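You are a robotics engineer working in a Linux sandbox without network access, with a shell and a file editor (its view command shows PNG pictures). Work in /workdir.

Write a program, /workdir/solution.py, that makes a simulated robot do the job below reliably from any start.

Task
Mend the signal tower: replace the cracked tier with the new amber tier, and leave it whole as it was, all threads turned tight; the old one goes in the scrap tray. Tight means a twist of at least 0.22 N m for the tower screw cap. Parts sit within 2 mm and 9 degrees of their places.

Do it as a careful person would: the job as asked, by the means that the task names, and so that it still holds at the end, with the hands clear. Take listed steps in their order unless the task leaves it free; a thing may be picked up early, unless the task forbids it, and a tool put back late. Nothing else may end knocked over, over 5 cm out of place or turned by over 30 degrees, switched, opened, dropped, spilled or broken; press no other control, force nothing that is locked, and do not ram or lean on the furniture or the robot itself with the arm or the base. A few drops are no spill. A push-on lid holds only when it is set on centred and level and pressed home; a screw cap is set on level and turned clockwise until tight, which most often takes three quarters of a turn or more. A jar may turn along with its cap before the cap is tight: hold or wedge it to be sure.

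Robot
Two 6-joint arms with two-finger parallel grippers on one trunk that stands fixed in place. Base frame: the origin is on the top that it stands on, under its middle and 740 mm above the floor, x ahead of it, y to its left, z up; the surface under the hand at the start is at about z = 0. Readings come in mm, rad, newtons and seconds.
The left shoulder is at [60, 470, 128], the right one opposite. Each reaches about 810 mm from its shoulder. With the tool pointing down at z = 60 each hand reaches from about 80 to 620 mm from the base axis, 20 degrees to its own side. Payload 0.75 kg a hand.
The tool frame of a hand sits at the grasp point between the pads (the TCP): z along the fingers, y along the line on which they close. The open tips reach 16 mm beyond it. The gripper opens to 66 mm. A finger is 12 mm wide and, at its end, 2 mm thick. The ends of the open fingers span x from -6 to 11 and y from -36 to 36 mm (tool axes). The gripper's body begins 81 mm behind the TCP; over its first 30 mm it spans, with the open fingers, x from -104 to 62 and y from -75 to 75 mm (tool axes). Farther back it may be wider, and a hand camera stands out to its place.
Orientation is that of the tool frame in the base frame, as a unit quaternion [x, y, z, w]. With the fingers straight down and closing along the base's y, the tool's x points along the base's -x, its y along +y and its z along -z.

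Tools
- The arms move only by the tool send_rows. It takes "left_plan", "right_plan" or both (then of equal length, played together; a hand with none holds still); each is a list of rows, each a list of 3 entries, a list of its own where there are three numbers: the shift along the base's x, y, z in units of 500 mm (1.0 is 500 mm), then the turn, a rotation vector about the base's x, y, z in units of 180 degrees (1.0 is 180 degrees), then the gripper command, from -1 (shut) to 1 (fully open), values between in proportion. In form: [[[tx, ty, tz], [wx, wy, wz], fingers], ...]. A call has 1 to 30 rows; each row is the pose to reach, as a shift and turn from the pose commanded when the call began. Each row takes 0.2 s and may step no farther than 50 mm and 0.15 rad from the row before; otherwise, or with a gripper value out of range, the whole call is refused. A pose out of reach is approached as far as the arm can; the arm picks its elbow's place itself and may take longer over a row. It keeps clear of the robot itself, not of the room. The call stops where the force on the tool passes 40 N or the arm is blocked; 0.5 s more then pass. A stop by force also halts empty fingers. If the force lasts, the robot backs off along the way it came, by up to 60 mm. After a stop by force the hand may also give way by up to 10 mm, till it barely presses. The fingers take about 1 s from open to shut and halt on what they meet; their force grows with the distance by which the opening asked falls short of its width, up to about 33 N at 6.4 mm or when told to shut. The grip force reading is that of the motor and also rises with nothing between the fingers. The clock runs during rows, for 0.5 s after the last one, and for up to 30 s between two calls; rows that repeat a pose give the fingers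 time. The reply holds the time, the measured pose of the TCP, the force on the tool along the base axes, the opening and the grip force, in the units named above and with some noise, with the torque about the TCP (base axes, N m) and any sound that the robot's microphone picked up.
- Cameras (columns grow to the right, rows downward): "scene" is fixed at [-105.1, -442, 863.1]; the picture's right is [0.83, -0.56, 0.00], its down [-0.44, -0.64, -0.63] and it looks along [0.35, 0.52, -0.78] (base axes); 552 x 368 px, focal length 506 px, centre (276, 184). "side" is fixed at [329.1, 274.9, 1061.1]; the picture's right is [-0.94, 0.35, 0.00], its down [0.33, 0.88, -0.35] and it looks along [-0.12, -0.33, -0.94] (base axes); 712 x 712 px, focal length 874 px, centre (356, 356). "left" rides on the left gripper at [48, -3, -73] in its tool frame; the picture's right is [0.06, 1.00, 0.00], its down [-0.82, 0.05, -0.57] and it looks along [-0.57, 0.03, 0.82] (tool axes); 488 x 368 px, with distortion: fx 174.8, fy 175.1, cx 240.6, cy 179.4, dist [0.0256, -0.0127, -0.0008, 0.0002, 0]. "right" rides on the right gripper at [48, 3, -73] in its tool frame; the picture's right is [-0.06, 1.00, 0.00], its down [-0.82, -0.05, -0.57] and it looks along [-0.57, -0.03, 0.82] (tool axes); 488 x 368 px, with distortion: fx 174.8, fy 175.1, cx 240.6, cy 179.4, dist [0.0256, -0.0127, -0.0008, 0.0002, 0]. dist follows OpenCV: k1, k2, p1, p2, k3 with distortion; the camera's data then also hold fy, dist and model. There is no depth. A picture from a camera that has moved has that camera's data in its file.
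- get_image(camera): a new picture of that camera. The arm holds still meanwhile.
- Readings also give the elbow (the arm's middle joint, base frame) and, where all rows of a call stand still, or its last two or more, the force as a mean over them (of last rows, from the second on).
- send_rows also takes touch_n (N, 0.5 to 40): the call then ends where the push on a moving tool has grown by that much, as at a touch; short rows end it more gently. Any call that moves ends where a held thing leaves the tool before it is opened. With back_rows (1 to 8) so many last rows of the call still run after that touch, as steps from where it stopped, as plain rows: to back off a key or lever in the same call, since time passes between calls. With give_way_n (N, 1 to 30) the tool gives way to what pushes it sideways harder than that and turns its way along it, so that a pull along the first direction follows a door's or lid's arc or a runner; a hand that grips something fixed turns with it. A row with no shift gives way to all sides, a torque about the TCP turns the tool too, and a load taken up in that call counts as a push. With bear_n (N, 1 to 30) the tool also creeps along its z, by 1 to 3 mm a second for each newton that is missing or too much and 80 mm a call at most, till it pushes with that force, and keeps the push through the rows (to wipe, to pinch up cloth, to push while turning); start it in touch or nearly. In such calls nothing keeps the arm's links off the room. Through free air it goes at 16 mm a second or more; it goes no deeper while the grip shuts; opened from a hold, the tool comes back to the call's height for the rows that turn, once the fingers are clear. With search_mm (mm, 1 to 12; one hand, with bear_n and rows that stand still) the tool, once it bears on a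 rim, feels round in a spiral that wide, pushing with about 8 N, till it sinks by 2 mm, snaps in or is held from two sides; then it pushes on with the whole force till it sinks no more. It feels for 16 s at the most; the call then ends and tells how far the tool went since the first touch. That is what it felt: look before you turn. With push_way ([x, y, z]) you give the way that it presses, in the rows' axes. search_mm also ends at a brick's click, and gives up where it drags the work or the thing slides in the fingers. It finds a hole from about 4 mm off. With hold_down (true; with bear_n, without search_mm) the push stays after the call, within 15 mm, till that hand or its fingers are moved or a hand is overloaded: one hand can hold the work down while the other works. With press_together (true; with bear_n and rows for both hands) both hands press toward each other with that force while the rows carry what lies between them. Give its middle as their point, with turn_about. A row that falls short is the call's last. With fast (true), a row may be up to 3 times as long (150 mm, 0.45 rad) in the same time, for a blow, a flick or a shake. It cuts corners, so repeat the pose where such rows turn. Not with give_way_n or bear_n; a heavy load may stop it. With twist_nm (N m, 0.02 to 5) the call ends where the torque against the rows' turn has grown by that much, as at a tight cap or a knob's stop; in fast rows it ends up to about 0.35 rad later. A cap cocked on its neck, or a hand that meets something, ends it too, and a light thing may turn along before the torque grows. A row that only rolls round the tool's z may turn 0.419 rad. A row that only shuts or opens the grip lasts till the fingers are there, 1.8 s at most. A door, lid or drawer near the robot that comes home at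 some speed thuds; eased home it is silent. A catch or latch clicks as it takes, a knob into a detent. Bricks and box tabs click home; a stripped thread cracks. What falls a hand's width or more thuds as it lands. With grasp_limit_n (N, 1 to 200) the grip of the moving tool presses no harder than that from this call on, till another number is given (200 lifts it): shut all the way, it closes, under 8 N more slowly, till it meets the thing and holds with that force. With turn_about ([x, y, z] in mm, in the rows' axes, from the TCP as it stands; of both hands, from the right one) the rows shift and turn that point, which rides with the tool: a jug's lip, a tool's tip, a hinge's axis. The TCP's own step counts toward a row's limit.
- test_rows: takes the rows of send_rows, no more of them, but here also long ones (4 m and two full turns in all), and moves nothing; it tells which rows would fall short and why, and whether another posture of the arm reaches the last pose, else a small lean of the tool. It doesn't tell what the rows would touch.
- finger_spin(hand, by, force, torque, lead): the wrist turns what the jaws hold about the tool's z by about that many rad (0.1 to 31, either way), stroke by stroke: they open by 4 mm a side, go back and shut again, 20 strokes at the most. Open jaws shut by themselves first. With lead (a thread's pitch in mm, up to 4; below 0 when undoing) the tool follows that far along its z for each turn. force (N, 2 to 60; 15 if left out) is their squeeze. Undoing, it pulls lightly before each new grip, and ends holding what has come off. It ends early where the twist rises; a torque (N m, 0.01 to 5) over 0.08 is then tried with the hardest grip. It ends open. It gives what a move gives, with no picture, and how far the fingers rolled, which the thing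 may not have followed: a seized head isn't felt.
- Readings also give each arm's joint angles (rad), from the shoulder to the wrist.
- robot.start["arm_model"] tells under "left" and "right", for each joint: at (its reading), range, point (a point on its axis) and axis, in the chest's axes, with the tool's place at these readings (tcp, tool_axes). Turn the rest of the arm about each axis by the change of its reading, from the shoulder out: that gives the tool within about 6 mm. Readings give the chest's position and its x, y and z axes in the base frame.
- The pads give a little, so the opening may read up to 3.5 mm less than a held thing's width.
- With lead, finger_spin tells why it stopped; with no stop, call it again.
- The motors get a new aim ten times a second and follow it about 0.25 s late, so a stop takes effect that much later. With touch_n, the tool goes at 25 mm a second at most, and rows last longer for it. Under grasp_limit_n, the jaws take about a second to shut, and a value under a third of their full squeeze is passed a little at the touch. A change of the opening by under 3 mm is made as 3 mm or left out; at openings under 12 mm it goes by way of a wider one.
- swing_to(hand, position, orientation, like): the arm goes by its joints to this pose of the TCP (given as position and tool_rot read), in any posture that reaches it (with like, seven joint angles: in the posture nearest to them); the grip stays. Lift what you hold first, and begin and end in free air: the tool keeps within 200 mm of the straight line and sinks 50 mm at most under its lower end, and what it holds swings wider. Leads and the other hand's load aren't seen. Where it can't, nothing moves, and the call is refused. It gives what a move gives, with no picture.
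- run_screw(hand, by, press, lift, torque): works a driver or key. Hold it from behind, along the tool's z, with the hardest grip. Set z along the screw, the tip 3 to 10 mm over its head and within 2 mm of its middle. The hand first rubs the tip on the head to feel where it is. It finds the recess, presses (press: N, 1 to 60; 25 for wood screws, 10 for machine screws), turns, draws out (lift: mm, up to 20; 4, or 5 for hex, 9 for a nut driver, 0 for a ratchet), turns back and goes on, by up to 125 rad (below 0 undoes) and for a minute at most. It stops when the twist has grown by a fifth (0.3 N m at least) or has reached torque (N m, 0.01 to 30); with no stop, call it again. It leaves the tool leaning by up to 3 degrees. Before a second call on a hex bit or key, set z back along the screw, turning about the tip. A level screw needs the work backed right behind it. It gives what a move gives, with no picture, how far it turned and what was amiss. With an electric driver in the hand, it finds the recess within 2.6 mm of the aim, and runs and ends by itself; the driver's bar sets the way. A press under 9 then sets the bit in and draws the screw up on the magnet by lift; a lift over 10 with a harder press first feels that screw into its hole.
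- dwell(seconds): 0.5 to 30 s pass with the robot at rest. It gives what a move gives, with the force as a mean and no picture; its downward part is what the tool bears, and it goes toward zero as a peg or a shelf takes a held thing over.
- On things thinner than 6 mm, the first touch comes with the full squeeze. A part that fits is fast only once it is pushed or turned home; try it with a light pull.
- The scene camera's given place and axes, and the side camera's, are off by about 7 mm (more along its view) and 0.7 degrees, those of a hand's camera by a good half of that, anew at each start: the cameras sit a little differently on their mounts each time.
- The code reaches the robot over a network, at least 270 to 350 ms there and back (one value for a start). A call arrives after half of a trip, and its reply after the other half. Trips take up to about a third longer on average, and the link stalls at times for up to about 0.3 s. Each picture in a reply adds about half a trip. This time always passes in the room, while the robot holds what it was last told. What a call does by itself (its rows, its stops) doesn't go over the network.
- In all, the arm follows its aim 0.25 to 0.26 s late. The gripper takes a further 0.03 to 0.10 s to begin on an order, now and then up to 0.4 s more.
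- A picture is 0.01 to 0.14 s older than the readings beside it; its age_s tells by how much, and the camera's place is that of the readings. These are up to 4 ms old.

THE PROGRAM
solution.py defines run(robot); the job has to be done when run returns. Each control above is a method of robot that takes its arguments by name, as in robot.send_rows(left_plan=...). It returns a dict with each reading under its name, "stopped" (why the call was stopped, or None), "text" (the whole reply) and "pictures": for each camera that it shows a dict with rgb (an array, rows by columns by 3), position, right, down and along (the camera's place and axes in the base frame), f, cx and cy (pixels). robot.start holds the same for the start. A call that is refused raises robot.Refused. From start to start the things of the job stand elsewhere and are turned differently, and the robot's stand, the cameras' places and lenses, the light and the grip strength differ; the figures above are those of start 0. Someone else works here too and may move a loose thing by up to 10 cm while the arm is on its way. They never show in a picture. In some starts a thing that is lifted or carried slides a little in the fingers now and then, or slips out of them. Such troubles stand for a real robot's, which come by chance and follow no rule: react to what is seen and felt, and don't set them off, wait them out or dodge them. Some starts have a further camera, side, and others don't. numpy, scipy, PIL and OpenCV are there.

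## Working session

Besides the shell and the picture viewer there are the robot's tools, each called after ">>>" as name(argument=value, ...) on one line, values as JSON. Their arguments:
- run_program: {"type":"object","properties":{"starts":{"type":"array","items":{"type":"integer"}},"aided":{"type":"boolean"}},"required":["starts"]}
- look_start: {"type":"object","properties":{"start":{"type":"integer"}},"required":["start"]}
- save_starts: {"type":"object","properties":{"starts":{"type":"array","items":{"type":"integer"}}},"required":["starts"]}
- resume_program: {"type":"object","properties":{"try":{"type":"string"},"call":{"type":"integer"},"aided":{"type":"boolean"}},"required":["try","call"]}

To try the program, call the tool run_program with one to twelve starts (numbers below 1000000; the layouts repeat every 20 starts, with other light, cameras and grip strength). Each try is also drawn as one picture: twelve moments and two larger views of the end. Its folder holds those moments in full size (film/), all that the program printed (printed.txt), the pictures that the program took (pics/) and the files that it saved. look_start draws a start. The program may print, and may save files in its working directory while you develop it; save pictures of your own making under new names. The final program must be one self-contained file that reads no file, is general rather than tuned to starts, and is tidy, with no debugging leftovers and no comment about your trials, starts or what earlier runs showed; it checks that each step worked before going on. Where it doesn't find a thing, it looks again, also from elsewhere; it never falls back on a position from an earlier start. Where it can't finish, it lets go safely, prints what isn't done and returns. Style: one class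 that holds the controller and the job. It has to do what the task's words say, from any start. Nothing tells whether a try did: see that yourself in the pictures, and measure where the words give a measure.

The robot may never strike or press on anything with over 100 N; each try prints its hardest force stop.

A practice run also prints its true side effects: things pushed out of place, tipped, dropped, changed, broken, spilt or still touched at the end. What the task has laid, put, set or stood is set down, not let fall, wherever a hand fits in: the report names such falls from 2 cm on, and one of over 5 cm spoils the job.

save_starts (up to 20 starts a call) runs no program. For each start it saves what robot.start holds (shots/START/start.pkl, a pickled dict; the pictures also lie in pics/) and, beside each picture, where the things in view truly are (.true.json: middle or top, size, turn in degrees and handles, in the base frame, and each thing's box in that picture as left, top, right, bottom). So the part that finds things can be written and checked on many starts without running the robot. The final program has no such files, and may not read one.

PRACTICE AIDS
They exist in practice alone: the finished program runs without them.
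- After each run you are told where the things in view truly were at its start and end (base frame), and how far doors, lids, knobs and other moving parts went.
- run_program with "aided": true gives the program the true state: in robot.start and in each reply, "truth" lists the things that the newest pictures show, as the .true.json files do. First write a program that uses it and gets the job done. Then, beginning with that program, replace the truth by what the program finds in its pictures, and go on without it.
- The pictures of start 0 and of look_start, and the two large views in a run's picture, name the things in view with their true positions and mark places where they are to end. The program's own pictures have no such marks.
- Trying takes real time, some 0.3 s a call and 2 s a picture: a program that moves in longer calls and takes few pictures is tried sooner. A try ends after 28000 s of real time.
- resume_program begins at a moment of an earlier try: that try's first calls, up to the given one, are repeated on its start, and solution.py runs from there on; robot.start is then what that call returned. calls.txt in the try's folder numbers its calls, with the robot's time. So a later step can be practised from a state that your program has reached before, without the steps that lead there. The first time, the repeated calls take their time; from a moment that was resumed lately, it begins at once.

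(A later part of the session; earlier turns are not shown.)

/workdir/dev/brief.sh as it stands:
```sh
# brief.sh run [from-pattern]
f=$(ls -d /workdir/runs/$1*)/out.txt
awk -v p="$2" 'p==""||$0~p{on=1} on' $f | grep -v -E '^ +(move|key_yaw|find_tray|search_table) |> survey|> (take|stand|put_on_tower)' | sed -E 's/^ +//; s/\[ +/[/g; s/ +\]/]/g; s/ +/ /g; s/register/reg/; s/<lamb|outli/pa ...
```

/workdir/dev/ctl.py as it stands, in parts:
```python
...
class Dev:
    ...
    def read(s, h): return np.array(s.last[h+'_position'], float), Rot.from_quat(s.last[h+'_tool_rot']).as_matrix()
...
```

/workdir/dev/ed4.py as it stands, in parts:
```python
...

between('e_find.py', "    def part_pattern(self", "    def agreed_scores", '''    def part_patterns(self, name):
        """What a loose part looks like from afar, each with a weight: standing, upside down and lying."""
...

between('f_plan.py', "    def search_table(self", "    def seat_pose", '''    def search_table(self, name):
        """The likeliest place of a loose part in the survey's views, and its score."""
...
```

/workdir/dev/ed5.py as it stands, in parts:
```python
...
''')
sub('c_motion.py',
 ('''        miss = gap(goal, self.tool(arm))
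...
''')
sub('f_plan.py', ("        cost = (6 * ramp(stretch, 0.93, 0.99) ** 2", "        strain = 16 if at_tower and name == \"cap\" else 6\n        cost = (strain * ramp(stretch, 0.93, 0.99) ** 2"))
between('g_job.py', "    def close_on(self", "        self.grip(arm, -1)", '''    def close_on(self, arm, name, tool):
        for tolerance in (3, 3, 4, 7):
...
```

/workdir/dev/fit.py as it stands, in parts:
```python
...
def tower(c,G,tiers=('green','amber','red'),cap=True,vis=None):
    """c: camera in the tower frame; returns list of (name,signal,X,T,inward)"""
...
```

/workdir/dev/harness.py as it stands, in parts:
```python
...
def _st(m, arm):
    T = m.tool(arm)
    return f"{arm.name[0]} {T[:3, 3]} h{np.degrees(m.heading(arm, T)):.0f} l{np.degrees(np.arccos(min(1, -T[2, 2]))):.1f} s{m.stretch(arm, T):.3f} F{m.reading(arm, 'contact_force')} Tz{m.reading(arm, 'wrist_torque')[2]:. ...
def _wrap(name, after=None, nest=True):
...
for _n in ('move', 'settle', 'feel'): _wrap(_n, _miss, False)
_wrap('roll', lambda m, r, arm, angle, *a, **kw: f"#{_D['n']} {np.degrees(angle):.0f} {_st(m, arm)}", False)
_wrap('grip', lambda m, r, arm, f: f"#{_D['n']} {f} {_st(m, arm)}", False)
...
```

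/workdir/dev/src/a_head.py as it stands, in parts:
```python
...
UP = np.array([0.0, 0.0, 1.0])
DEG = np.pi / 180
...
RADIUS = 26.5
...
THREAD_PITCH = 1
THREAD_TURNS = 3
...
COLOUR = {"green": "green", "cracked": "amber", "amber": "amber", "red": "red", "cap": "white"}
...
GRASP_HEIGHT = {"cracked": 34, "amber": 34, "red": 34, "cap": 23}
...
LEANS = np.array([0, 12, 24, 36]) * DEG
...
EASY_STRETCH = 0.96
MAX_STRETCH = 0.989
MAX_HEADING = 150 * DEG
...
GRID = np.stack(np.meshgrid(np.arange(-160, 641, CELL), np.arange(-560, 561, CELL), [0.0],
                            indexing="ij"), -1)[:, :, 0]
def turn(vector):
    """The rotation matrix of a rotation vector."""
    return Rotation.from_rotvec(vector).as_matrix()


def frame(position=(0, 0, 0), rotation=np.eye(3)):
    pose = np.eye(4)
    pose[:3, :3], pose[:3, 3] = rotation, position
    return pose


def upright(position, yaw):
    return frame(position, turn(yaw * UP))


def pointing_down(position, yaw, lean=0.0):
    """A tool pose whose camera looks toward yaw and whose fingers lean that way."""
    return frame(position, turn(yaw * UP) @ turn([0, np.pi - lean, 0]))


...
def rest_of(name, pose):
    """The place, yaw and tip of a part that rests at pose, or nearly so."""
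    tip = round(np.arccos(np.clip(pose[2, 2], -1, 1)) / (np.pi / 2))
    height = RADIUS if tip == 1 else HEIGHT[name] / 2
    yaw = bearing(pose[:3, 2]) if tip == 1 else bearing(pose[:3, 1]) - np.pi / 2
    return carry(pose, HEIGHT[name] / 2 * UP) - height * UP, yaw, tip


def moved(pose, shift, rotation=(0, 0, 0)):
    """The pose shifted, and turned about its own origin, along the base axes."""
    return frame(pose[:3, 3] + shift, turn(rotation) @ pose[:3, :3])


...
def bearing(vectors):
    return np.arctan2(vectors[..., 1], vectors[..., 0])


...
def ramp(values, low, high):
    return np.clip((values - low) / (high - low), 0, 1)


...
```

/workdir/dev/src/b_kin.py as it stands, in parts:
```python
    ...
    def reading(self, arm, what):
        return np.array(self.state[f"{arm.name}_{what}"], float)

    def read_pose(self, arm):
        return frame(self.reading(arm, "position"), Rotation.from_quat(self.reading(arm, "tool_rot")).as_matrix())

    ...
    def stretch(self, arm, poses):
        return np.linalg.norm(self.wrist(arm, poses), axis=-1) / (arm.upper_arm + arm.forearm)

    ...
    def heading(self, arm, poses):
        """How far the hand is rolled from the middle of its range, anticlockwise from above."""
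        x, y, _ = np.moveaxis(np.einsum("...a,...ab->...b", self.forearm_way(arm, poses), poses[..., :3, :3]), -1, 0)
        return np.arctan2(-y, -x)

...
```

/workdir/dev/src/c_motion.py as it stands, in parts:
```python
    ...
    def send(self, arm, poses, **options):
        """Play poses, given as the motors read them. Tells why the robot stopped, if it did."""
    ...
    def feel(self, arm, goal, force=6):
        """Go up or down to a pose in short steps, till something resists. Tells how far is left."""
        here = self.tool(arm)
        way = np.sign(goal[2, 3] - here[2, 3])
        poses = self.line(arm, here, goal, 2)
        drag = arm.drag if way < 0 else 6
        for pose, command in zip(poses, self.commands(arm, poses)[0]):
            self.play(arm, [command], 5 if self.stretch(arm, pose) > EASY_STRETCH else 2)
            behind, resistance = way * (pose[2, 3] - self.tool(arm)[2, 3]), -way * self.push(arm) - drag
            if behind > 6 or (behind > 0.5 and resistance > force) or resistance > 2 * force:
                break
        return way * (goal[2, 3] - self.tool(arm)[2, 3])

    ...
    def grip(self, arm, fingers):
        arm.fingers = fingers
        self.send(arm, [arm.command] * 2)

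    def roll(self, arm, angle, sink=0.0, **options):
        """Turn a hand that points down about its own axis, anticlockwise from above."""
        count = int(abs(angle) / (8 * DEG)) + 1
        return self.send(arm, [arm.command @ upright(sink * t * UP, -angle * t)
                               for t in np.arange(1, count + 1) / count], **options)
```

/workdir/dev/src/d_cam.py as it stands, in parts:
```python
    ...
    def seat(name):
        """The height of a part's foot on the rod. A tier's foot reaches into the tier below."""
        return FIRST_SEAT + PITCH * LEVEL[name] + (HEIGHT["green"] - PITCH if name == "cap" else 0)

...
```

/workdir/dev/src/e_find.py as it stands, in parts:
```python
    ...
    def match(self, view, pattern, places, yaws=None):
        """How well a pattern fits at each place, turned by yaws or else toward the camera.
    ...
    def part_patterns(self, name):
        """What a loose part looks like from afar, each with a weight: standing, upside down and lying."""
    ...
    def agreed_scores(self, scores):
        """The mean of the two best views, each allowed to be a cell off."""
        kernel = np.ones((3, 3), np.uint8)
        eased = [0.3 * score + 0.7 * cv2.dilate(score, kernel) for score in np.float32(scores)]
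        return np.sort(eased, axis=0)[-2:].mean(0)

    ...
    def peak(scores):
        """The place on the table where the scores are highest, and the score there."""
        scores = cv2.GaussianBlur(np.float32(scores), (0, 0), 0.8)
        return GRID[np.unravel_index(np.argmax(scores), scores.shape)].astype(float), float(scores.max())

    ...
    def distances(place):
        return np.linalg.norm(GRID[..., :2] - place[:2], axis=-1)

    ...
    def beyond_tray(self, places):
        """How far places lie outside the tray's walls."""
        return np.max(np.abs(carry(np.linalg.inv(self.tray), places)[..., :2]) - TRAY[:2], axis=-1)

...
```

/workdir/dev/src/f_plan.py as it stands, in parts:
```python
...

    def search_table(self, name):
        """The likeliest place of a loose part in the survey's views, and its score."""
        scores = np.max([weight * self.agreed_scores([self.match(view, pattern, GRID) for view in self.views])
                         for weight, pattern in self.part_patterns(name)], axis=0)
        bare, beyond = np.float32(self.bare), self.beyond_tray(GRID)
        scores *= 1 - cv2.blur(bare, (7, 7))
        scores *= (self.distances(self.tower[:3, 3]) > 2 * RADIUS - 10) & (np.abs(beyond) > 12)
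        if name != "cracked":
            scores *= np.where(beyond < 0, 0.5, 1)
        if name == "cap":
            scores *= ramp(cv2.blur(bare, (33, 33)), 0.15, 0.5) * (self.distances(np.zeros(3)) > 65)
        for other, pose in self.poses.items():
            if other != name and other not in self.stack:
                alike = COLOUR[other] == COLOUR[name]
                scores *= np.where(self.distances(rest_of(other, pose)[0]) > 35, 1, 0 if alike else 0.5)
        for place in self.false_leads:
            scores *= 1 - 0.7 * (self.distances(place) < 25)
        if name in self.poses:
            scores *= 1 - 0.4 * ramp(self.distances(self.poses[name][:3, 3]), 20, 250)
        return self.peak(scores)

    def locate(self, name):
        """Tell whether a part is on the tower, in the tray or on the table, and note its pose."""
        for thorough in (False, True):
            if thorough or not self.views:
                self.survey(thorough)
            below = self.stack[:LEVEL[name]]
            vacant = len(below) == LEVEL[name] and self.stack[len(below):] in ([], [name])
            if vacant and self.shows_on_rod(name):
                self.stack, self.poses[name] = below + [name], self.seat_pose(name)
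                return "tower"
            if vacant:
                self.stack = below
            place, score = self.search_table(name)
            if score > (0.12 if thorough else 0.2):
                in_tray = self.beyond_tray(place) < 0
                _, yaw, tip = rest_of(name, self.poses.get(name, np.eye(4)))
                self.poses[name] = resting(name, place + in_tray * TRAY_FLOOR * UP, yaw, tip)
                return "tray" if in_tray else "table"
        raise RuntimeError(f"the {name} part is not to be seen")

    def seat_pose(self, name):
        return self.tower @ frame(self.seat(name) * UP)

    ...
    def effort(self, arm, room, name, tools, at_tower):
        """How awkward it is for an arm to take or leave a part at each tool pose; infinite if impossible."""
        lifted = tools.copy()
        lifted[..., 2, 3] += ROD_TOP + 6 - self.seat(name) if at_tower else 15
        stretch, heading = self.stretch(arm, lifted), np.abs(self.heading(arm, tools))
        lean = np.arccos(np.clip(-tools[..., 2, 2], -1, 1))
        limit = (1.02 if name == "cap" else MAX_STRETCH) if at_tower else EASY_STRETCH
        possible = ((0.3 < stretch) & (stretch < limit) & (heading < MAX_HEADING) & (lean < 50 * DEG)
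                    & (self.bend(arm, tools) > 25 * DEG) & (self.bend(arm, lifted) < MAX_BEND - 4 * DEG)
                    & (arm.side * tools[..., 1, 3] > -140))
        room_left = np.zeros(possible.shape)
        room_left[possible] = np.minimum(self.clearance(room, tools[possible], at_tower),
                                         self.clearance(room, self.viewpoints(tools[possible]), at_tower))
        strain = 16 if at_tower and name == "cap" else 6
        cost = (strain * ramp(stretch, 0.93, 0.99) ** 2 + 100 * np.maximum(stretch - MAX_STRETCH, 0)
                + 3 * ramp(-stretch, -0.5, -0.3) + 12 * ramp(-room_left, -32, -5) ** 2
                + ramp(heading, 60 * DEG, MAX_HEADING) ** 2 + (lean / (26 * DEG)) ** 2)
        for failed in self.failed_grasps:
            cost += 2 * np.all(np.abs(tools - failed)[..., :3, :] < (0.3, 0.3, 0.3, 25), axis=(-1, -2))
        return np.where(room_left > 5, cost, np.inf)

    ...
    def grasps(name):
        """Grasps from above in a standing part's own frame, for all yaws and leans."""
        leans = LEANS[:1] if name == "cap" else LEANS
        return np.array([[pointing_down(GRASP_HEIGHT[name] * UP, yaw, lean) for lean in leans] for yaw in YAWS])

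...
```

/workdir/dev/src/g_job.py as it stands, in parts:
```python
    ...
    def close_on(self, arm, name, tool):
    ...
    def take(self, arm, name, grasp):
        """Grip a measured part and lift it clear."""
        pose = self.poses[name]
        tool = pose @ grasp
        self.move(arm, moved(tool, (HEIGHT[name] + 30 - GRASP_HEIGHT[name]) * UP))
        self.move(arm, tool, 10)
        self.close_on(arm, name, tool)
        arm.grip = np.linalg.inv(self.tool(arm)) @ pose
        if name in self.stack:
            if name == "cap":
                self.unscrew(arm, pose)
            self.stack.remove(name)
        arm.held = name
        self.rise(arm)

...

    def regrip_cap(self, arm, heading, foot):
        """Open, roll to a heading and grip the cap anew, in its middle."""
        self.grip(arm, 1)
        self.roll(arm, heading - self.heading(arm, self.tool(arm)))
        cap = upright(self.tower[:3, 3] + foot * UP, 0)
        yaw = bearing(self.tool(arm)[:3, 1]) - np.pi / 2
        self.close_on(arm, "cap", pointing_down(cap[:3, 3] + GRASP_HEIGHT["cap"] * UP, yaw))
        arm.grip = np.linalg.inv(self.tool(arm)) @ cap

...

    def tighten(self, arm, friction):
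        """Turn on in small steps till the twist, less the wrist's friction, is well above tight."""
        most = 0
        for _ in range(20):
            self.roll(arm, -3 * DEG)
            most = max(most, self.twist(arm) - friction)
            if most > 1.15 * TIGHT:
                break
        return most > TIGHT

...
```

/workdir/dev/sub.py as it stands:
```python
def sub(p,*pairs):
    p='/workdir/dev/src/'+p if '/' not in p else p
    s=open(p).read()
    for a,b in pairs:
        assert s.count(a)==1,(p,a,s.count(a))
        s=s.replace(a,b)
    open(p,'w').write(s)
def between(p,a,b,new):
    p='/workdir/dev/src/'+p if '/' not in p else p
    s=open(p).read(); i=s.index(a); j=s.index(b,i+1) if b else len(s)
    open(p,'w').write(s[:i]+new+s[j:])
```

```bash
cd /workdir; bash dev/brief.sh 026_start9 "" 190 | grep -n -E "roll|grip|search|screw|thread|feel|check_held" | head -90
```

```text
57:grip #54 -1 r [357.9 -121.1 41.4] h-116 l44.8 s0.703 F[-0.9 -2.8 0.6] Tz0.21 w53.0
59:check_held False grip [21.2 0.5 31.] -> [185.9 -98.4 208.2] yaw120.4 tilt45.0 TRUE [175.0, -85.0] z185.0 key119 tilt44
60:check_held False grip [21.2 0.5 31.] -> [209.9 -140.7 69.4] yaw119.9 tilt90.0 TRUE [196.0, -125.0] z38.0 key119 tilt89
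61:feel #67 r [193.5 -109.1 37.2] h32 l45.4 s0.810 F[-0.5 1.2 11.1] Tz-0.15 w53.0 miss[-0.1 1.5 -13.][0.1 0.3 0.] left 13.0 drag 3.0
62:grip #68 1 r [193.5 -109.1 37.2] h32 l45.4 s0.810 F[0.2 -2.7 0.6] Tz0.00 w65.9
101:grip #89 -1 r [197. -106.3 36.8] h32 l45.0 s0.816 F[-1.5 -6.3 0.5] Tz0.09 w52.6
107:grip #92 1 r [196.6 -104.9 162.8] h39 l43.3 s0.855 F[-0.6 -4.4 -0.9] Tz0.08 w65.9
125:grip #112 -1 r [221.5 -150.7 37.4] h-29 l0.2 s0.618 F[0.7 3.4 0.1] Tz0.04 w53.0
128:check_held True grip [-1.1 0.2 35.5] -> [194.4 17.9 202.3] yaw134.7 tilt3.2 TRUE [193.0, 16.0] z198.0 key135 tilt3
130:check_held True grip [-1.1 0.4 35.5] -> [159. -17.7 45.2] yaw134.8 tilt0.4 TRUE [157.0, -20.0] z42.0 key135 tilt1
131:feel #125 r [159.6 -21.5 38.] h-32 l0.2 s0.781 F[-0.7 -1. 11.1] Tz-0.05 w53.0 miss[-0. 0.7 -11.5][-0.3 0.2 -0.1] left 11.5 drag 3.2
132:grip #126 1 r [159.6 -21.6 38.] h-32 l0.2 s0.781 F[-1. -3.4 -0.4] Tz0.01 w65.9
145:grip #139 -1 l [320.8 2.9 191.8] h46 l0.3 s0.986 F[-9.6 14.7 -4.1] Tz0.01 w52.2
146:> unscrew left #139 t267
147:roll #140 104 l [323.4 -0. 191.9] h149 l0.2 s0.990 F[11.8 -20. 11.5] Tz-0.11 w52.2
148:feel #142 l [323.4 -0.2 192.1] h149 l0.4 s0.990 F[-8.2 13.4 -20.7] Tz-0.04 w52.2 miss[0. 0.1 7.8][0.1 -0.2 -0.3] left 7.8 drag 0.0
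149:grip #143 1 l [323.5 0.2 192.1] h150 l0.4 s0.990 F[8.8 -14.8 4.1] Tz0.04 w65.9
150:roll #145 -300 l [323. 1.2 201.8] h-150 l1.6 s0.988 F[-8. 11.3 -6.9] Tz0.04 w65.9
153:grip #163 -1 l [322.7 2.9 193.3] h-150 l1.0 s0.989 F[-2.4 6.3 -0.5] Tz-0.05 w52.8
154:roll #165 300 l [323.5 2.8 193.8] h150 l0.9 s0.992 F[1.9 -0.7 9.5] Tz-0.07 w52.8
155:feel #166 l [323.5 2.8 193.7] h150 l0.9 s0.992 F[-6.5 11.8 -12.4] Tz-0.05 w52.8 miss[-0. -0. 8.][0.1 -0.1 -0.1] left 8.0 drag 0.0
156:grip #167 1 l [323.3 2.2 195.7] h150 l0.7 s0.992 F[-3.3 6.7 -4.9] Tz0.01 w65.8
157:roll #169 -300 l [320. 2. 209.3] h-149 l1.6 s0.992 F[0.2 -1.5 1.8] Tz-0.02 w65.8
162:grip #206 -1 l [322.5 3. 195.6] h-150 l1.0 s0.989 F[6.9 -12.7 12.1] Tz-0.01 w52.5
163:roll #208 300 l [323.4 3.3 197.1] h150 l1.0 s0.994 F[5.8 -6.4 11.5] Tz-0.05 w52.5
164:feel #212 l [323.4 3.1 197.2] h150 l1.1 s0.995 F[-2.5 6.2 -7.3] Tz-0.08 w52.5 miss[0. 0.1 7.9][-0.2 -0. -0.] left 7.9 drag 0.0
165:grip #213 1 l [323.1 0.9 196.3] h150 l1.0 s0.995 F[10. -15.9 5.9] Tz-0.03 w65.4
166:roll #215 -300 l [320.3 3.5 213.] h-150 l1.9 s0.991 F[-3.5 6. -3.1] Tz0.01 w65.4
168:grip #220 -1 l [322.9 2.5 193.8] h-150 l0.6 s0.991 F[-9.8 17.6 -15.5] Tz0.01 w52.2
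169:roll #222 300 l [323.3 3.2 194.5] h149 l1.0 s0.993 F[3.6 -3.8 1.8] Tz-0.01 w52.0
170:feel #226 l [323.4 3.1 194.5] h150 l1.2 s0.994 F[-9.2 16.4 -6.2] Tz-0.04 w52.0 miss[-0.1 0.1 8.][-0.2 0.1 -0.1] left 8.0 drag 0.0
171:grip #227 1 l [322.2 1.2 197.2] h150 l0.6 s0.995 F[-5.9 10.8 -5.2] Tz-0.05 w65.9
172:roll #229 -300 l [321.6 1. 201.3] h-149 l0.3 s0.994 F[-8.3 14.3 -5.9] Tz0.00 w65.9
176:grip #255 -1 l [323.4 2.7 189.8] h-149 l0.8 s0.989 F[7.8 -11.8 9.4] Tz-0.04 w52.6
177:roll #257 299 l [321.3 1.3 196.7] h150 l1.0 s0.994 F[-7. 9.9 -5.2] Tz0.03 w52.3
178:feel #258 l [323.6 1.9 191.6] h150 l0.9 s0.991 F[10.7 -18.7 5.] Tz-0.01 w52.3 miss[-2.3 -0.7 13.1][0.1 0. -0.4] left 13.1 drag 0.0
179:grip #259 1 l [322.6 2.8 199.1] h150 l0.5 s0.992 F[-4. 6.9 -6.6] Tz0.01 w65.9
180:roll #261 -300 l [320.7 3.4 212.1] h-150 l1.5 s0.991 F[-9.1 15.7 -7.7] Tz0.04 w65.9
183:grip #279 -1 l [323.6 2.8 198.5] h-150 l0.4 s0.991 F[-2.3 5.2 -6.8] Tz0.03 w52.6
184:roll #281 300 l [320.7 4.1 214.2] h150 l1.6 s0.992 F[-6.6 11.6 -5.5] Tz0.01 w52.5
185:feel #283 l [320.7 3.4 211.1] h150 l1.4 s0.991 F[2. -5.5 -0.1] Tz0.04 w52.5 miss[-0. 0.7 11.1][0. -0.3 -0.3] left 11.1 drag 0.0
187:grip #284 1 l [320.8 3.4 211.9] h150 l1.4 s0.992 F[0.9 -0.6 -3.2] Tz0.03 w65.9
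188:roll #286 -300 l [320.3 6.6 229.9] h-150 l3.8 s0.989 F[-8.8 14.4 -8.3] Tz0.06 w65.9
190:grip #296 -1 l [322.3 2.4 199.5] h-150 l0.2 s0.991 F[-8.7 15.2 -7.] Tz0.01 w0.0
194:grip #297 1 l [322.2 2.1 198.3] h-150 l0.1 s0.991 F[-0.9 1.3 -0.7] Tz0.03 w65.9
240:grip #330 -1 r [23.4 -76.8 26.8] h129 l45.5 s0.454 F[0.6 0.1 1.4] Tz-0.06 w52.5
242:check_held False grip [0.9 -0.1 8.1] -> [215.5 -192.5 237.2] yaw-97.9 tilt133.9 TRUE [220.0, -191.0] z200.0 key-107 tilt135
243:check_held False grip [0.9 -0.1 8.1] -> [252.8 -179.5 73.1] yaw15.1 tilt90.0 TRUE [257.0, -181.0] z37.0 key-163 tilt91
244:feel #343 r [246.3 -183.6 31.7] h50 l45.2 s0.425 F[-2.9 -1.2 12.1] Tz-0.11 w52.5 miss[-1.1 -0.5 -9.1][-0.5 0.6 -0.3] left 9.1 drag 3.8
245:grip #344 1 r [246.1 -184. 31.3] h51 l45.0 s0.426 F[-0.7 -0.2 -0.7] Tz-0.05 w65.9
271:grip #359 -1 r [272.2 -179. 30.6] h-24 l45.4 s0.796 F[1.9 1.7 -0.4] Tz-0.01 w52.5
273:check_held False grip [11.9 0.4 21.1] -> [231.7 181.9 216.2] yaw54.0 tilt20.8 TRUE [233.0, 175.0] z203.0 key156 tilt21
274:check_held False grip [11.9 0.4 21.1] -> [201.8 137.6 42.7] yaw44.9 tilt0.9 TRUE [199.0, 132.0] z39.0 key148 tilt1
275:feel #371 r [196.3 136.3 27.1] h-79 l45.4 s0.838 F[-2.5 -10.4 4.7] Tz-0.19 w52.2 miss[-0.4 -1.1 -12.7][-0.7 0.4 -0.3] left 12.7 drag 2.9
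276:grip #372 1 r [197.2 136.3 28.] h-80 l45.8 s0.837 F[0.3 0.8 0.2] Tz-0.13 w65.9
289:grip #385 -1 l [201.4 138. 22.8] h-53 l0.2 s0.615 F[-3.6 6. 3.] Tz-0.01 w52.6
290:> thread_on_rod left #386 t820
292:check_held True grip [0.2 0.2 23.] -> [321.7 -2.3 204.5] yaw43.9 tilt4.8 TRUE [318.0, -3.0] z201.0 key147 tilt5
295:check_held True grip [-0.2 0.1 22.9] -> [321.9 1.2 186.] yaw44.8 tilt1.0 TRUE [321.0, 0.0] z184.0 key147 tilt2
298:feel #399 l [321. 2. 198.4] h-60 l1.9 s0.987 F[8.5 -12.9 5.7] Tz0.02 w52.6 miss[0.2 0.3 -10.5][0.4 -0.3 -0.1] left 10.5 drag -6.9
300:check_held True grip [-0.1 0.2 22.9] -> [320.7 1.2 175.5] yaw44.5 tilt0.4 TRUE [320.0, 0.0] z174.0 key147 tilt1
302:# 401 send_rows {'bear_n': 8, 'search_mm': 5} t862.7 None | left joints allow a turn about the tool's z of: [1.92, -4.014] the left tool went since the first touch: [-0.4, 0.1, -4.6]
305:check_held True grip [0.3 -0.1 18.5] -> [321.2 1.5 171.3] yaw44.9 tilt1.9 TRUE [320.0, 0.0] z171.0 key144 tilt0
307:> screw_on left #403 t864
309:roll #404 -91 l [321. 1.9 188.9] h-150 l4.3 s0.964 F[5.9 -9.2 8.5] Tz0.00 w52.5
310:grip #405 1 l [320.7 2.4 187.3] h-150 l4.1 s0.963 F[-4.4 4.8 -3.2] Tz0.04 w65.9
311:roll #407 300 l [322.1 2.4 189.1] h150 l4.3 s0.964 F[2.2 -4.1 2.1] Tz-0.02 w65.9
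313:grip #409 -1 l [320.6 1.1 193.5] h151 l0.1 s0.987 F[-4.7 10.1 0.9] Tz-0.03 w52.5
316:roll #411 -300 l [320.4 1. 192.1] h-149 l0.4 s0.988 F[4. -4.9 12.5] Tz0.04 w52.3
317:grip #412 1 l [320.6 0.8 192.1] h-149 l0.2 s0.988 F[-7. 11.7 -5.] Tz0.03 w65.9
318:roll #414 299 l [321.6 -1.2 189.5] h150 l0.2 s0.990 F[4.3 -8. 3.9] Tz-0.05 w65.9
320:grip #423 -1 l [320.7 1.9 192.3] h150 l0.3 s0.988 F[-9.1 15.6 -5.3] Tz-0.09 w52.6
323:roll #425 -300 l [320.3 1.2 191.2] h-150 l0.3 s0.987 F[-7.3 12.6 -5.5] Tz0.00 w52.6
324:grip #426 1 l [319.3 2.5 194.1] h-150 l0.4 s0.988 F[-5.5 9.1 -5.] Tz0.05 w65.8
325:roll #428 300 l [319. 2.4 190.5] h149 l0.8 s0.987 F[-6.6 11. -7.] Tz-0.03 w65.8
328:grip #442 -1 l [320.7 1.3 193.] h149 l0.1 s0.988 F[-3.3 4.3 0.] Tz-0.05 w52.6
331:roll #444 -300 l [320.5 1.1 192.5] h-151 l0.5 s0.990 F[1.3 -5.7 2.8] Tz0.03 w52.6
332:grip #445 1 l [322.7 1.4 189.4] h-151 l0.6 s0.989 F[-0.3 0.3 -1.9] Tz-0.03 w65.8
333:roll #447 301 l [322.4 1.1 189.6] h149 l0.6 s0.989 F[1.2 -2.1 -1.] Tz-0.06 w65.8
335:grip #456 -1 l [320.5 1.8 192.6] h149 l0.2 s0.987 F[7.8 -10.3 3.7] Tz-0.05 w52.2
338:roll #458 -300 l [321.1 1. 192.6] h69 l0.5 s0.990 F[-10.1 16.8 -5.] Tz0.08 w52.2
339:grip #459 1 l [321.6 0.4 188.2] h69 l0.5 s0.988 F[6.5 -11. 5.5] Tz-0.02 w65.9
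340:roll #460 -9 l [320.9 1.6 191.7] h60 l0.6 s0.989 F[-3.5 5. -2.6] Tz0.03 w65.9
342:grip #461 -1 l [321.4 1. 190.1] h60 l0.6 s0.989 F[6.6 -12.6 11.4] Tz0.06 w52.6
343:roll #462 -3 l [321.4 0.9 190.2] h58 l0.5 s0.989 F[-4.2 6.9 0.] Tz0.32 w52.6
344:grip #463 1 l [321.4 0.9 190.2] h58 l0.5 s0.989 F[-4.2 7.2 -3.4] Tz-0.01 w65.6
```

```bash
cd /workdir; cp -r dev/src dev/src_026; cat dev/sub.py; cat dev/scen1.py; cat dev/c4.py
```

```text
def sub(p,*pairs):
    p='/workdir/dev/src/'+p if '/' not in p else p
    s=open(p).read()
    for a,b in pairs:
        assert s.count(a)==1,(p,a,s.count(a))
        s=s.replace(a,b)
    open(p,'w').write(s)
def between(p,a,b,new):
    p='/workdir/dev/src/'+p if '/' not in p else p
    s=open(p).read(); i=s.index(a); j=s.index(b,i+1) if b else len(s)
    open(p,'w').write(s[:i]+new+s[j:])


def _tumble(m, name):
    """practice only: turn a part over by a quarter"""
    def plan(name, target):
        room = m.map_room(name); source = m.poses[name]; spots, drawbacks = m.spots(room)
        place, yaw, tip = rest_of(name, source)
        rests = [resting(name, np.zeros(3), 0, t) for t in range(3)]
        grasps = m.slanted_grasps(name, tip)
        ef = lambda frames, t: m.efforts(room, name, frames @ rests[t] @ grasps[:, None, None])
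        starts = np.array([[upright(place, yaw + t) for t in ([0] if tip == 1 else YAWS)]])
        takes = ef(starts, tip)[:, :, 0]
        onward = m.efforts(room, name, spots @ rests[tip + 1] @ m.slanted_grasps(name, tip + 1)[[4, 5], None, None]).min((0, 1)) if tip == 0 else 0
        costs = ef(spots, tip + 1) + drawbacks + onward + takes.min(-1)[..., None, None]
        if not np.isfinite(costs.min()): raise RuntimeError('no tumble')
        side, grasp, spot, turned = m.cheapest(costs)
        spin = np.linalg.inv(starts[0, np.argmin(takes[side, grasp])] @ rests[tip]) @ source
        rest = rests[tip + 1] @ spin
        L('tumble', HANDS[side], grasp, costs.min())
        return SimpleNamespace(arm=m.arms[HANDS[side]], grasp=np.linalg.inv(spin) @ grasps[grasp], goal=spots[spot, turned] @ rest, target='table', rest=rest)
    m.plan = plan
    try: m.locate(name); m.carry_once(name, 'table')
    except RuntimeError as e: L('TUMBLE FAILED', e); m.free_hands()
    finally: del m.plan
def _right(m, name):
    m.poses[name] = upright(rest_of(name, m.poses[name])[0] + [20, -15, 0], 0); m.false_leads = []; m.failed_grasps = []
    L('=========== RIGHTING', name)
    for _ in range(7):
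        try:
            m.locate(name); m.carry_once(name, 'table')
            if rest_of(name, m.poses[name])[2] == 0: return
        except RuntimeError as e: L('FAILED', e); m.failed_grasps.append(m.attempt); m.free_hands()
def run(robot):
    m = TowerMender(_Proxy(robot))
    try:
        m.set_up(); odd = int(m.tower[0, 3] // 10) % 2
        m.locate('amber')
        for _ in range(2): _tumble(m, 'amber')
        _right(m, 'amber')
        m.bring('cap', 'table')
        for _ in range(2): _tumble(m, 'cap')
        _right(m, 'cap')
        m.bring('cap', 'tower'); m.free_hands()
    except Exception: traceback.print_exc(file=_OUT); print(traceback.format_exc()[-600:])
    print(f"calls {_D['n']} t {_D.get('t')}")
    pickle.dump((robot.start, _REC), open('log.pkl', 'wb'))
from off import *
import time
ims=[]; noside=len(sys.argv)>1
for st in range(100,120):
    t0=time.time()
    o,T=collected(st); m=S.TowerMender(types.SimpleNamespace(start=o['start']))
    c=np.array(T['red tier']['centre'])*[1,1,0]
    pics=[p for p in o['pics'] if not(noside and p[0]=='side')]; n=len(pics)-4
    def look(p): m.state=p[1]; return m.look(p[0],p[2])
    V=[look(p) for p in pics[:n]]; V.sort(key=lambda v:v.camera in S.HANDS)
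    m.tower=m.find_tower(V); e0=np.degrees(S.wrap(S.bearing(m.tower[:3,0])-np.pi))
    ok=[m.sight_tower(v,70) for v in V if v.camera in S.HANDS]
    ok+=[m.sight_tower(look(p),25) for p in pics[n:]]
    V=[look(p) for p in pics[:n]]; ok+=[m.sight_tower(v,30) for v in V]
    m.bare=np.any([m.bare_table(v) for v in V],0); m.views=V; m.tray=m.find_tray(V); off=m.tower[:3,3]-c
    txt=f"{st} y{e0:.0f} {'' if all(ok) else ok} tray {(m.tray[:3,3]-T['scrap tray']['centre']-off)[:2].round()} {np.degrees(S.bearing(m.tray[:3,0])):.0f} rod {[int(m.shows_on_rod(k)) for k in ('cap','red','cracked')]} {m.locate('amber')} "
    m.poses['amber']=S.upright(m.poses['amber'][:3,3],np.radians(T['amber tier']['yaw']-90))
    def show(name,target):
        global txt
        try: p=m.plan(name,target)
        except RuntimeError as e: txt+=f' | {name} FAIL'; return
        t=m.poses[name]@p.grasp; g=p.goal@p.grasp
        txt+=f" | {name[:3]} {p.arm.name[0]} h{np.degrees(m.heading(p.arm,t)):.0f}>{np.degrees(m.heading(p.arm,g)):.0f} l{np.degrees(np.arccos(-t[2,2])):.0f}"+(f" {p.goal[:2,3].astype(int).tolist()}" if p.target=='table' else '')
        if name in m.stack: m.stack.remove(name)
        else: m.bare|=m.distances(m.poses[name][:3,3])<45
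        m.poses[name]=p.goal
        if p.target=='table': m.bare&=m.distances(p.goal[:3,3])>38
        if p.target!=target: show(name,target)
        elif target=='tower': m.stack.append(name)
    for name,target in (('cap','table'),('red','table'),('cracked','tray'),('amber','tower'),('red','tower'),('cap','tower')):
        if name in m.stack: m.poses[name]=m.seat_pose(name)
        if name=='amber':
            r=m.map_room(name); im=np.dstack([(r.low>0)*200,(r.free>0)*200,(r.tall[0]>0)*(r.low>0)*200+(r.tall<=0).sum(0)*9]).astype(np.uint8)[::-1,::-1]; ims.append(im)
        show(name,target)
    print(txt,'%.0fs'%(time.time()-t0))
sheet(ims,5)
```

```bash
cd /workdir; cat > dev/e27.py <<'EOF'
from sub import *
between('c_motion.py', '    def roll(self', None, '')
s=open('/workdir/dev/src/c_motion.py').read().rstrip('\n')+'\n\n'; open('/workdir/dev/src/c_motion.py','w').write(s)
sub('c_motion.py', ("drag = arm.drag if way < 0 else 6", "drag = np.clip(arm.drag, 1, 9) if way < 0 else 6"))
sub('f_plan.py',
 ('''        limit = (1.02 if name == "cap" else MAX_STRETCH) if at_tower else EASY_STRETCH
''','''        limit = MAX_STRETCH if at_tower else EASY_STRETCH
'''),
 ('''        room_left = np.zeros(possible.shape)
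''','''        slowness = 0
        if at_tower and name == "cap":
            needed, sweep = self.cap_style(arm)
            possible &= (np.abs(lean - needed) < DEG) & (heading < sweep)
            slowness = MAX_HEADING / sweep
        room_left = np.zeros(possible.shape)
'''),
 ('''        strain = 16 if at_tower and name == "cap" else 6
        cost = (strain * ramp(stretch, 0.93, 0.99) ** 2 + 100 * np.maximum(stretch - MAX_STRETCH, 0)
                + 3 * ramp(-stretch, -0.5, -0.3) + 12 * ramp(-room_left, -32, -5) ** 2
                + ramp(heading, 60 * DEG, MAX_HEADING) ** 2 + (lean / (26 * DEG)) ** 2)
''','''        cost = (6 * ramp(stretch, 0.93, 0.99) ** 2 + 3 * ramp(-stretch, -0.5, -0.3)
                + 12 * ramp(-room_left, -32, -5) ** 2 + ramp(heading, 60 * DEG, MAX_HEADING) ** 2
                + (lean / (26 * DEG)) ** 2 + slowness)
'''),
 ('LEANS[:1] if name == "cap"','LEANS[:2] if name == "cap"'))
between('g_job.py','    def regrip_cap(','    def tighten(','''    def cap_style(self, arm):
        """The hand's lean on the cap, and half the angle of its strokes.

        Far from its shoulder the hand has to lean outward, which leaves it only short strokes.
        """
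        tool = self.seat_pose("cap") @ pointing_down(GRASP_HEIGHT["cap"] * UP, 0)
        return (LEANS[1], 60 * DEG) if self.stretch(arm, tool) > EASY_STRETCH - 0.01 else (0, MAX_HEADING)

    def regrip_cap(self, arm, heading, turns_open):
        """Open, roll to a heading and grip the cap anew, in its middle."""
        self.grip(arm, 1)
        foot = self.seat_pose("cap")[:3, 3] + THREAD_PITCH * np.clip(turns_open, 0, THREAD_TURNS) * UP
        yaw = bearing(foot - arm.shoulder) + heading
        tool = pointing_down(foot + GRASP_HEIGHT["cap"] * UP, yaw, self.cap_style(arm)[0])
        self.close_on(arm, "cap", tool)
        arm.grip = np.linalg.inv(self.tool(arm)) @ upright(foot, bearing((tool @ arm.grip)[:3, 0]))

    def turn_cap(self, arm, angle, **options):
        """Turn the gripped cap anticlockwise along its thread. Tells the turns made and why they ended."""
        start, up = self.heading(arm, self.tool(arm)), self.tool(arm)[2, :3]
        if up[2] < -np.cos(3 * DEG):
            up = -UP
        steps = np.linspace(0, angle, int(abs(angle) / (8 * DEG)) + 2)[1:, None] * up
        stopped = self.send(arm, [arm.command @ frame(THREAD_PITCH * step / (2 * np.pi), turn(step))
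                                  for step in steps], **options)
        return (self.heading(arm, self.tool(arm)) - start) / (2 * np.pi), stopped

    def unscrew(self, arm):
        """Turn the cap anticlockwise, stroke by stroke, till a light pull lifts it off its thread."""
        sweep, turns = self.cap_style(arm)[1], 0
        for _ in range(int(6 * np.pi / sweep) + 2):
            turns += self.turn_cap(arm, sweep - self.heading(arm, self.tool(arm)))[0]
            if turns > THREAD_TURNS - 0.1:
                self.feel(arm, moved(self.tool(arm), 8 * UP))
            if self.foot(arm) > self.seat("cap") + THREAD_PITCH * THREAD_TURNS + 3.5:
                return
            self.regrip_cap(arm, -sweep, turns)
        raise RuntimeError("the cap does not come off")

    def twist(self, arm):
        """The torque that resists a clockwise turn: the lesser of those about the hand's axis and the cap's."""
        torque = self.reading(arm, "wrist_torque") @ self.read_pose(arm)[:3, :3]
        return min(-torque[2], torque @ self.tool(arm)[2, :3])

    def screw_on(self, arm):
        """Turn the cap clockwise, stroke by stroke, till it has run down its thread; then tighten it."""
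        arm.held, sweep, turns_open, running = None, self.cap_style(arm)[1], THREAD_TURNS, []
        angle = min(120 * DEG, self.heading(arm, self.tool(arm)) + sweep)
        if self.tool(arm)[2, 3] - self.foot(arm) < GRASP_HEIGHT["cap"] - 2.5:
            angle = 0
        for _ in range(int(6 * np.pi / sweep) + 3):
            turns, stopped = self.turn_cap(arm, -angle, twist_nm=0.15)
            turns_open += turns
            if angle and not stopped:
                running.append(self.twist(arm))
            if turns_open < -1 or (turns_open < 1 and "torque" in (stopped or "")):
                self.regrip_cap(arm, 30 * DEG, turns_open)
                if self.tighten(arm, np.clip(min(running, default=0.07), 0.04, 0.15)):
                    return
            self.regrip_cap(arm, sweep, turns_open)
            angle = 2 * sweep
        raise RuntimeError("the cap does not get tight")

''')
sub('g_job.py',('self.roll(arm, -3 * DEG)','self.turn_cap(arm, -3 * DEG)'),('self.unscrew(arm, pose)','self.unscrew(arm)'))
between('e_find.py','    def search_table(','    def locate(','''    def search_table(self, name):
        """The likeliest place of a loose part in the survey's views, and its score.

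        A part that plainly stands somewhere is not looked for in other postures.
        """
        bare, beyond = np.float32(self.bare), self.beyond_tray(GRID)
        odds = 1 - cv2.blur(bare, (7, 7))
        odds *= (self.distances(self.tower[:3, 3]) > 2 * RADIUS - 10) & (np.abs(beyond) > 12)
        if name != "cracked":
            odds *= np.where(beyond < 0, 0.5, 1)
        if name == "cap":
            odds *= ramp(cv2.blur(bare, (33, 33)), 0.15, 0.5) * (self.distances(np.zeros(3)) > 65)
        for other, pose in self.poses.items():
            if other != name and other not in self.stack:
                alike = COLOUR[other] == COLOUR[name]
                odds *= np.where(self.distances(rest_of(other, pose)[0]) > 35, 1, 0 if alike else 0.5)
        for place in self.false_leads:
            odds *= 1 - 0.7 * (self.distances(place) < 25)
        if name in self.poses:
            odds *= 1 - 0.4 * ramp(self.distances(self.poses[name][:3, 3]), 20, 250)
        found = [self.peak(weight * odds * self.agreed_scores([self.match(view, pattern, GRID) for view in self.views]))
                 for weight, pattern in self.part_patterns(name)]
        return found[0] if found[0][1] > 0.33 else max(found, key=lambda item: item[1])

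''')
sub('/workdir/dev/harness.py',('''_wrap('roll', lambda m, r, arm, angle, *a, **kw: f"#{_D['n']} {np.degrees(angle):.0f} {_st(m, arm)}", False)''','''_wrap('turn_cap', lambda m, r, arm, angle, *a, **kw: f"#{_D['n']} {np.degrees(angle):.0f} made {360 * r[0]:.0f} {_st(m, arm)} twist {m.twist(arm):.2f} T{(100 * m.reading(arm, 'wrist_torque') @ m.read_pose(arm)[:3, :3])}", False)'''))
EOF
PYTHONPATH=dev python3 dev/e27.py && bash dev/build.sh final && cat dev/off.py && cd dev && time python3 c4.py 1 | cut -c1-260
```

```text
Traceback (most recent call last):
  File "/workdir/dev/e27.py", line 91, in <module>
    between('e_find.py','    def search_table(','    def locate(','''    def search_table(self, name):
    ~~~~~~~^^^^^^^^^^^^^^^^^^^^^^^^^^^^^^^^^^^^^^^^^^^^^^^^^^^^^^^^^^^^^^^^^^^^^^^^^^^^^^^^^^^^^^^^^^^
  File "/workdir/dev/sub.py", line 10, in between
    s=open(p).read(); i=s.index(a); j=s.index(b,i+1) if b else len(s)
                        ~~~~~~~^^^
ValueError: substring not found
```

```bash
cd /workdir; grep -n "def search_table" dev/src/*.py; python3 - <<'EOF'
s=open('dev/e27.py').read()
i=s.index("between('e_find.py','    def search_table(")
open('dev/e27b.py','w').write("from sub import *\n"+s[i:].replace("between('e_find.py'","between('f_plan.py'"))
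EOF
PYTHONPATH=dev python3 dev/e27b.py && bash dev/build.sh final && cat dev/off.py && cd dev && time python3 c4.py 1 | cut -c1-260
```

```text
dev/src/f_plan.py:62:    def search_table(self, name):
1578 solution.py
import pickle,sys,glob,types,cv2,numpy as np,importlib
sys.path.insert(0,'/workdir'); sys.path.insert(0,'/workdir/dev')
np.set_printoptions(precision=2,suppress=True,linewidth=200)
from truth import truth
def load(parts):
    m=types.ModuleType('sol'); exec(compile(''.join(open(f).read() for f in parts),'sol','exec'),m.__dict__); return m
S=load(sorted(f for f in glob.glob('/workdir/dev/src/[a-x]_*.py')))
def collected(st):
    o=pickle.load(open(sorted(glob.glob(f'/workdir/runs/0[12]*_start{st}/log.pkl'))[0],'rb'))
    T=truth(st%20)
    for p in o['pics']:
        for t in p[3]: T[t['name']]=t
    return o,T
def u8(im): return np.clip(im[...,::-1],0,255).astype(np.uint8)
def sheet(ims,cols,out='/workdir/dev/a.png'):
    ims=list(ims)
    while len(ims)%cols: ims.append(ims[0]*0)
    cv2.imwrite(out,np.vstack([np.hstack(ims[r:r+cols]) for r in range(0,len(ims),cols)]))
def drawfit(m,v,pose,outline,size=300,txt=''):
    e=outline(S.carry(np.linalg.inv(pose),v.pose[:3,3])); u=m.project(v,S.carry(pose,e[:,:3]))
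    c=(u.min(0)+u.max(0))/2; h=max(np.ptp(u,axis=0))/2+8; k=size/(2*h)
    A=np.array([[k,0,-k*(c[0]-h)],[0,k,-k*(c[1]-h)]]); im=cv2.warpAffine(u8(255*(v.image/255)**.75),A,(size,size),flags=cv2.INTER_CUBIC)
    op=m.sample(v.open,u)
    for p,o in zip(u,op): cv2.circle(im,tuple(((A@np.r_[p,1])*8).astype(int).tolist()),8,(255,255,0) if o>.99 else (255,0,255),-1,cv2.LINE_AA,3)
    cv2.putText(im,txt,(3,size-6),0,.45,(0,255,255),1,cv2.LINE_AA)
    return im
def surveys():
    C=pickle.load(open('/workdir/dev/survey.pkl','rb'))
    for st,(V,tower,T,c) in C.items():
        m=S.TowerMender(types.SimpleNamespace(start=pickle.load(open(f'/workdir/shots/{st%20}/start.pkl','rb')))); m.tower=tower
        V=[types.SimpleNamespace(**{**vars(v),'image':v.image.astype(np.float32),'open':v.open.astype(np.float32),'maps':{}}) for v in V]
        yield st,m,V,T,tower[:3,3]-c
class Replay:
    class Refused(Exception): pass
    def __init__(s,run):
        s.start,s.rec=pickle.load(open(glob.glob(f'/workdir/runs/{run}*/log.pkl')[0],'rb')); s.i=0; s.truth={}
        if 'NOSIDE = 1' in open(glob.glob(f'/workdir/runs/{run}*/')[0]+'solution.py').read(): s.start['pictures'].pop('side',None)
    def __getattr__(s,k):
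        def call(**kw):
            n,_,r=s.rec[s.i]; s.i+=1
            assert n==k,(s.i,n,k)
            for t in r.get('truth') or []: s.truth[t['name']]=t
            return r
        return call
def run_module(run):
    src=open(glob.glob(f'/workdir/runs/{run}*/')[0]+'solution.py').read().split('# ---- development harness')[0]
    m=types.ModuleType('old'); exec(compile(src,'old','exec'),m.__dict__); return m
NAME={'cap':'tower screw cap','red':'red tier','cracked':'cracked tier','amber':'amber tier','green':'green tier'}
def part_views(run):
    """replay a run with its own program, and cache the views of part fits"""
    import os,copy
    f=glob.glob(f'/workdir/runs/{run}*/')[0]+'parts.pkl'
    if not os.path.exists(f):
        O=run_module(run); R=Replay(run); m=O.TowerMender(R); out=[]; cur={}
        po=O.TowerMender.part_outline; rg=O.TowerMender.register
        def part_outline(s,name,*a): cur['n']=name; return po(s,name,*a)
        def register(s,view,outline,guess,spread,shifts=None,*a):
            r=rg(s,view,outline,guess,spread,shifts,*a); name=cur.pop('n',None)
            if name:
                arm=s.arms[view.camera]; v=copy.copy(view); v.image=view.image.astype(np.float16); v.open=view.open.astype(np.uint8); v.maps={}
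                out.append(dict(name=name,view=v,guess=guess,spread=spread,shifts=shifts,pose=r.pose,quality=r.quality,held=arm.held,rod=name in s.stack,tool=s.tool(arm),tower=s.tower,truth=R.truth.get(NAME[name]),call=R.i))
            return r
        O.TowerMender.part_outline=part_outline; O.TowerMender.register=register
        try: m.mend()
        except (AssertionError,IndexError) as e: print('replay ended',e)
        pickle.dump(out,open(f,'wb'))
    out=pickle.load(open(f,'rb'))
    for o in out: o['view'].image=o['view'].image.astype(np.float32); o['view'].open=o['view'].open.astype(np.float32)
    return out
def blank_mender(): return S.TowerMender(types.SimpleNamespace(start=pickle.load(open('/workdir/shots/0/start.pkl','rb'))))
def tower_views(run):
    import os,copy
    f=glob.glob(f'/workdir/runs/{run}*/')[0]+'towers.pkl'
    if not os.path.exists(f):
        O=run_module(run); R=Replay(run); m=O.TowerMender(R); out=[]; rg=O.TowerMender.register
        def register(s,view,outline,guess,spread,shifts=None,*a):
            r=rg(s,view,outline,guess,spread,shifts,*a)
            if outline.__name__=='tower_outline' and view.camera in S.HANDS:
                arm=s.arms[view.camera]; v=copy.copy(view); v.image=view.image.astype(np.float16); v.open=view.open.astype(np.uint8); v.maps={}
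                out.append(dict(view=v,guess=guess,shifts=shifts,pose=r.pose,quality=r.quality,held=arm.held,stack=list(s.stack),tool=s.tool(arm),call=R.i))
            return r
        O.TowerMender.register=register
        try: m.mend()
        except (AssertionError,IndexError) as e: print('replay ended',e)
        pickle.dump(out,open(f,'wb'))
    out=pickle.load(open(f,'rb'))
    for o in out: o['view'].image=o['view'].image.astype(np.float32); o['view'].open=o['view'].open.astype(np.float32)
    return out
100 y0  tray [-3. -5.] 96 rod [1, 1, 1] table  | cap r h51>-55 lnan [160, -200] | red r h51>-49 lnan [380, -100] | cra l h-2>59 l12 | amb l h-150>-36 l12 | red r h-49>51 l0 | cap r h35>-54 l0 9s
101 y0  tray [-1. -6.] 96 rod [1, 1, 1] table  | cap r h54>-42 l0 [360, -200] | red r h54>-49 l0 [240, -260] | cra l h-2>94 l24 | amb r h-105>-21 l0 | red r h-49>54 l0 | cap r h18>-51 l0 9s
102 y0  tray [-3. -6.] 96 rod [1, 1, 1] table  | cap r h60>-100 l0 [280, -160] | red r h60>-47 l0 [460, -220] | cra l h4>69 l12 | amb r h56>-60 l0 | red r h-47>60 l0 | cap r h-10>-45 l0 9s
103 y0  tray [-6. -7.] 96 rod [1, 1, 1] table  | cap r h25>-59 l0 [340, -200] | red r h25>-55 l0 [160, -200] | cra l h-25>77 l12 | amb l h-47>43 l12 | red r h-55>25 lnan | cap r h31>-50 l0 9s
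104 y0  tray [ 4. -6.] 96 rod [1, 1, 1] table  | cap r h51>-59 l0 [280, -260] | red r h51>-59 l0 [200, 20] | cra l h9>87 l36 | amb r h-74>81 l0 | red r h-59>51 lnan | cap r h-59>-24 lnan 9s
105 y0  tray [ 6. -8.] 96 rod [1, 1, 1] table  | cap l h59>-36 l0 [180, 160] | red l h49>-3 l12 [240, -100] | cra l h-46>22 l0 | amb l h-50>44 l0 | red l h-3>49 l12 | cap l h-51>-46 l0 9s
106 y0  tray [ 2. -6.] 96 rod [1, 1, 1] table  | cap r h42>-12 l0 [400, -160] | red r h42>-51 l0 [140, 60] | cra l h-31>86 l24 | amb r h33>42 lnan | red r h-51>42 lnan | cap r h-12>-33 lnan 9s
107 y0  tray [ 2. -3.] 96 rod [1, 1, 1] table  | cap l h53>-26 l0 [160, -60] | red l h53>-46 l0 [340, 0] | cra l h-52>24 l0 | amb l h-124>93 l12 | red l h-46>53 l0 | cap l h-56>-52 l0 9s
108 y0  tray [-3. -8.] 96 rod [1, 1, 1] table  | cap r h59>-58 lnan [340, -20] | red r h59>7 lnan [180, -180] | cra l h-58>46 lnan | amb r h-83>104 l0 | red r h-53>-1 l0 | cap r h-13>-46 l0 9s
109 y0  tray [ 7. -5.] 96 rod [1, 1, 1] table  | cap l h1>3 l12 [160, 20] | red l h1>-47 l12 [180, -100] | cra l h1>36 l12 | amb r h149>-34 l12 | red l h-47>1 l12 | cap l h-53>1 l12 9s
110 y0  tray [ -4. -10.] 96 rod [1, 1, 1] table  | cap r h23>11 l0 [280, -20] | red r h23>-59 l0 [260, -140] | cra l h-25>79 l12 | amb r h35>38 l0 | red r h-59>23 lnan | cap r h11>-52 lnan 9s
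111 y0  tray [-1. -6.] 96 rod [1, 1, 1] table  | cap r h29>22 l0 [340, -100] | red r h29>-52 l0 [100, -200] | cra l h3>69 l12 | amb r h-77>74 l0 | red r h-52>29 lnan | cap r h-38>-46 l0 8s
112 y0  tray [ 1. -6.] 96 rod [1, 1, 1] table  | cap r h57>-5 l0 [120, -120] | red r h57>-51 l0 [140, 60] | cra l h-30>86 l24 | amb r h-24>57 l0 | red r h-51>57 l0 | cap r h-5>-48 l0 8s
113 y0  tray [ 3. -9.] 96 rod [1, 1, 1] table  | cap r h54>-49 lnan [240, -260] | red r h54>-55 lnan [460, -280] | cra l h-2>94 l24 | amb r h-53>108 l12 | red r h-55>54 l0 | cap r h-49>-51 l0 9s
114 y6  tray [ 6. -4.] 90 rod [1, 1, 1] table  | cap l h57>-29 l0 [160, 80] | red l h57>-42 l0 [200, 200] | cra l h-48>15 l0 | amb l h19>27 l0 | red l h-57>42 l0 | cap l h-44>-48 l0 9s
115 y0  tray [ 5. -8.] 96 rod [1, 1, 1] table  | cap l h54>4 l12 [140, 100] | red r h44>-7 l12 [120, -140] | cra l h-45>44 l12 | amb r h146>11 l12 | red r h-7>44 l12 | cap r h44>-39 l12 9s
116 y0  tray [ 3. -9.] 90 rod [1, 1, 1] table  | cap r h50>-46 l0 [200, -220] | red r h50>-8 l0 [100, -160] | cra l h-3>51 l12 | amb r h57>20 l0 | red r h-8>50 l0 | cap r h29>-55 l0 9s
117 y0  tray [-2. -8.] 96 rod [1, 1, 1] table  | cap l h46>31 l0 [320, 0] | red l h46>-5 l0 [320, 100] | cra l h-59>41 l0 | amb r h69>-3 l12 | red l h-5>46 l0 | cap l h31>-59 l0 9s
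118 y0  tray [-1. -5.] 96 rod [1, 1, 1] table  | cap r h52>-46 l0 [200, -220] | red r h52>-55 l0 [380, -20] | cra l h-2>58 l12 | amb r h-83>82 lnan | red r h-55>52 l0 | cap r h14>-53 l0 9s
119 y0  tray [ 6. -3.] 96 rod [1, 1, 1] table  | cap r h48>-3 l0 [300, -200] | red r h48>-59 l0 [320, -40] | cra l h6>101 l24 | amb r h-83>93 l0 | red r h-59>48 l0 | cap r h-3>-57 l0 9s/workdir/dev/c4.py:23: RuntimeWarning: invalid value encountered in arccos
  txt+=f" | {name[:3]} {p.arm.name[0]} h{np.degrees(m.heading(p.arm,t)):.0f}>{np.degrees(m.heading(p.arm,g)):.0f} l{np.degrees(np.arccos(-t[2,2])):.0f}"+(f" {p.goal[:2,3].astype(int).tolist()}" if p.target=='table' else '')

real	2m53.495s
user	2m42.641s
sys	0m13.676s
```

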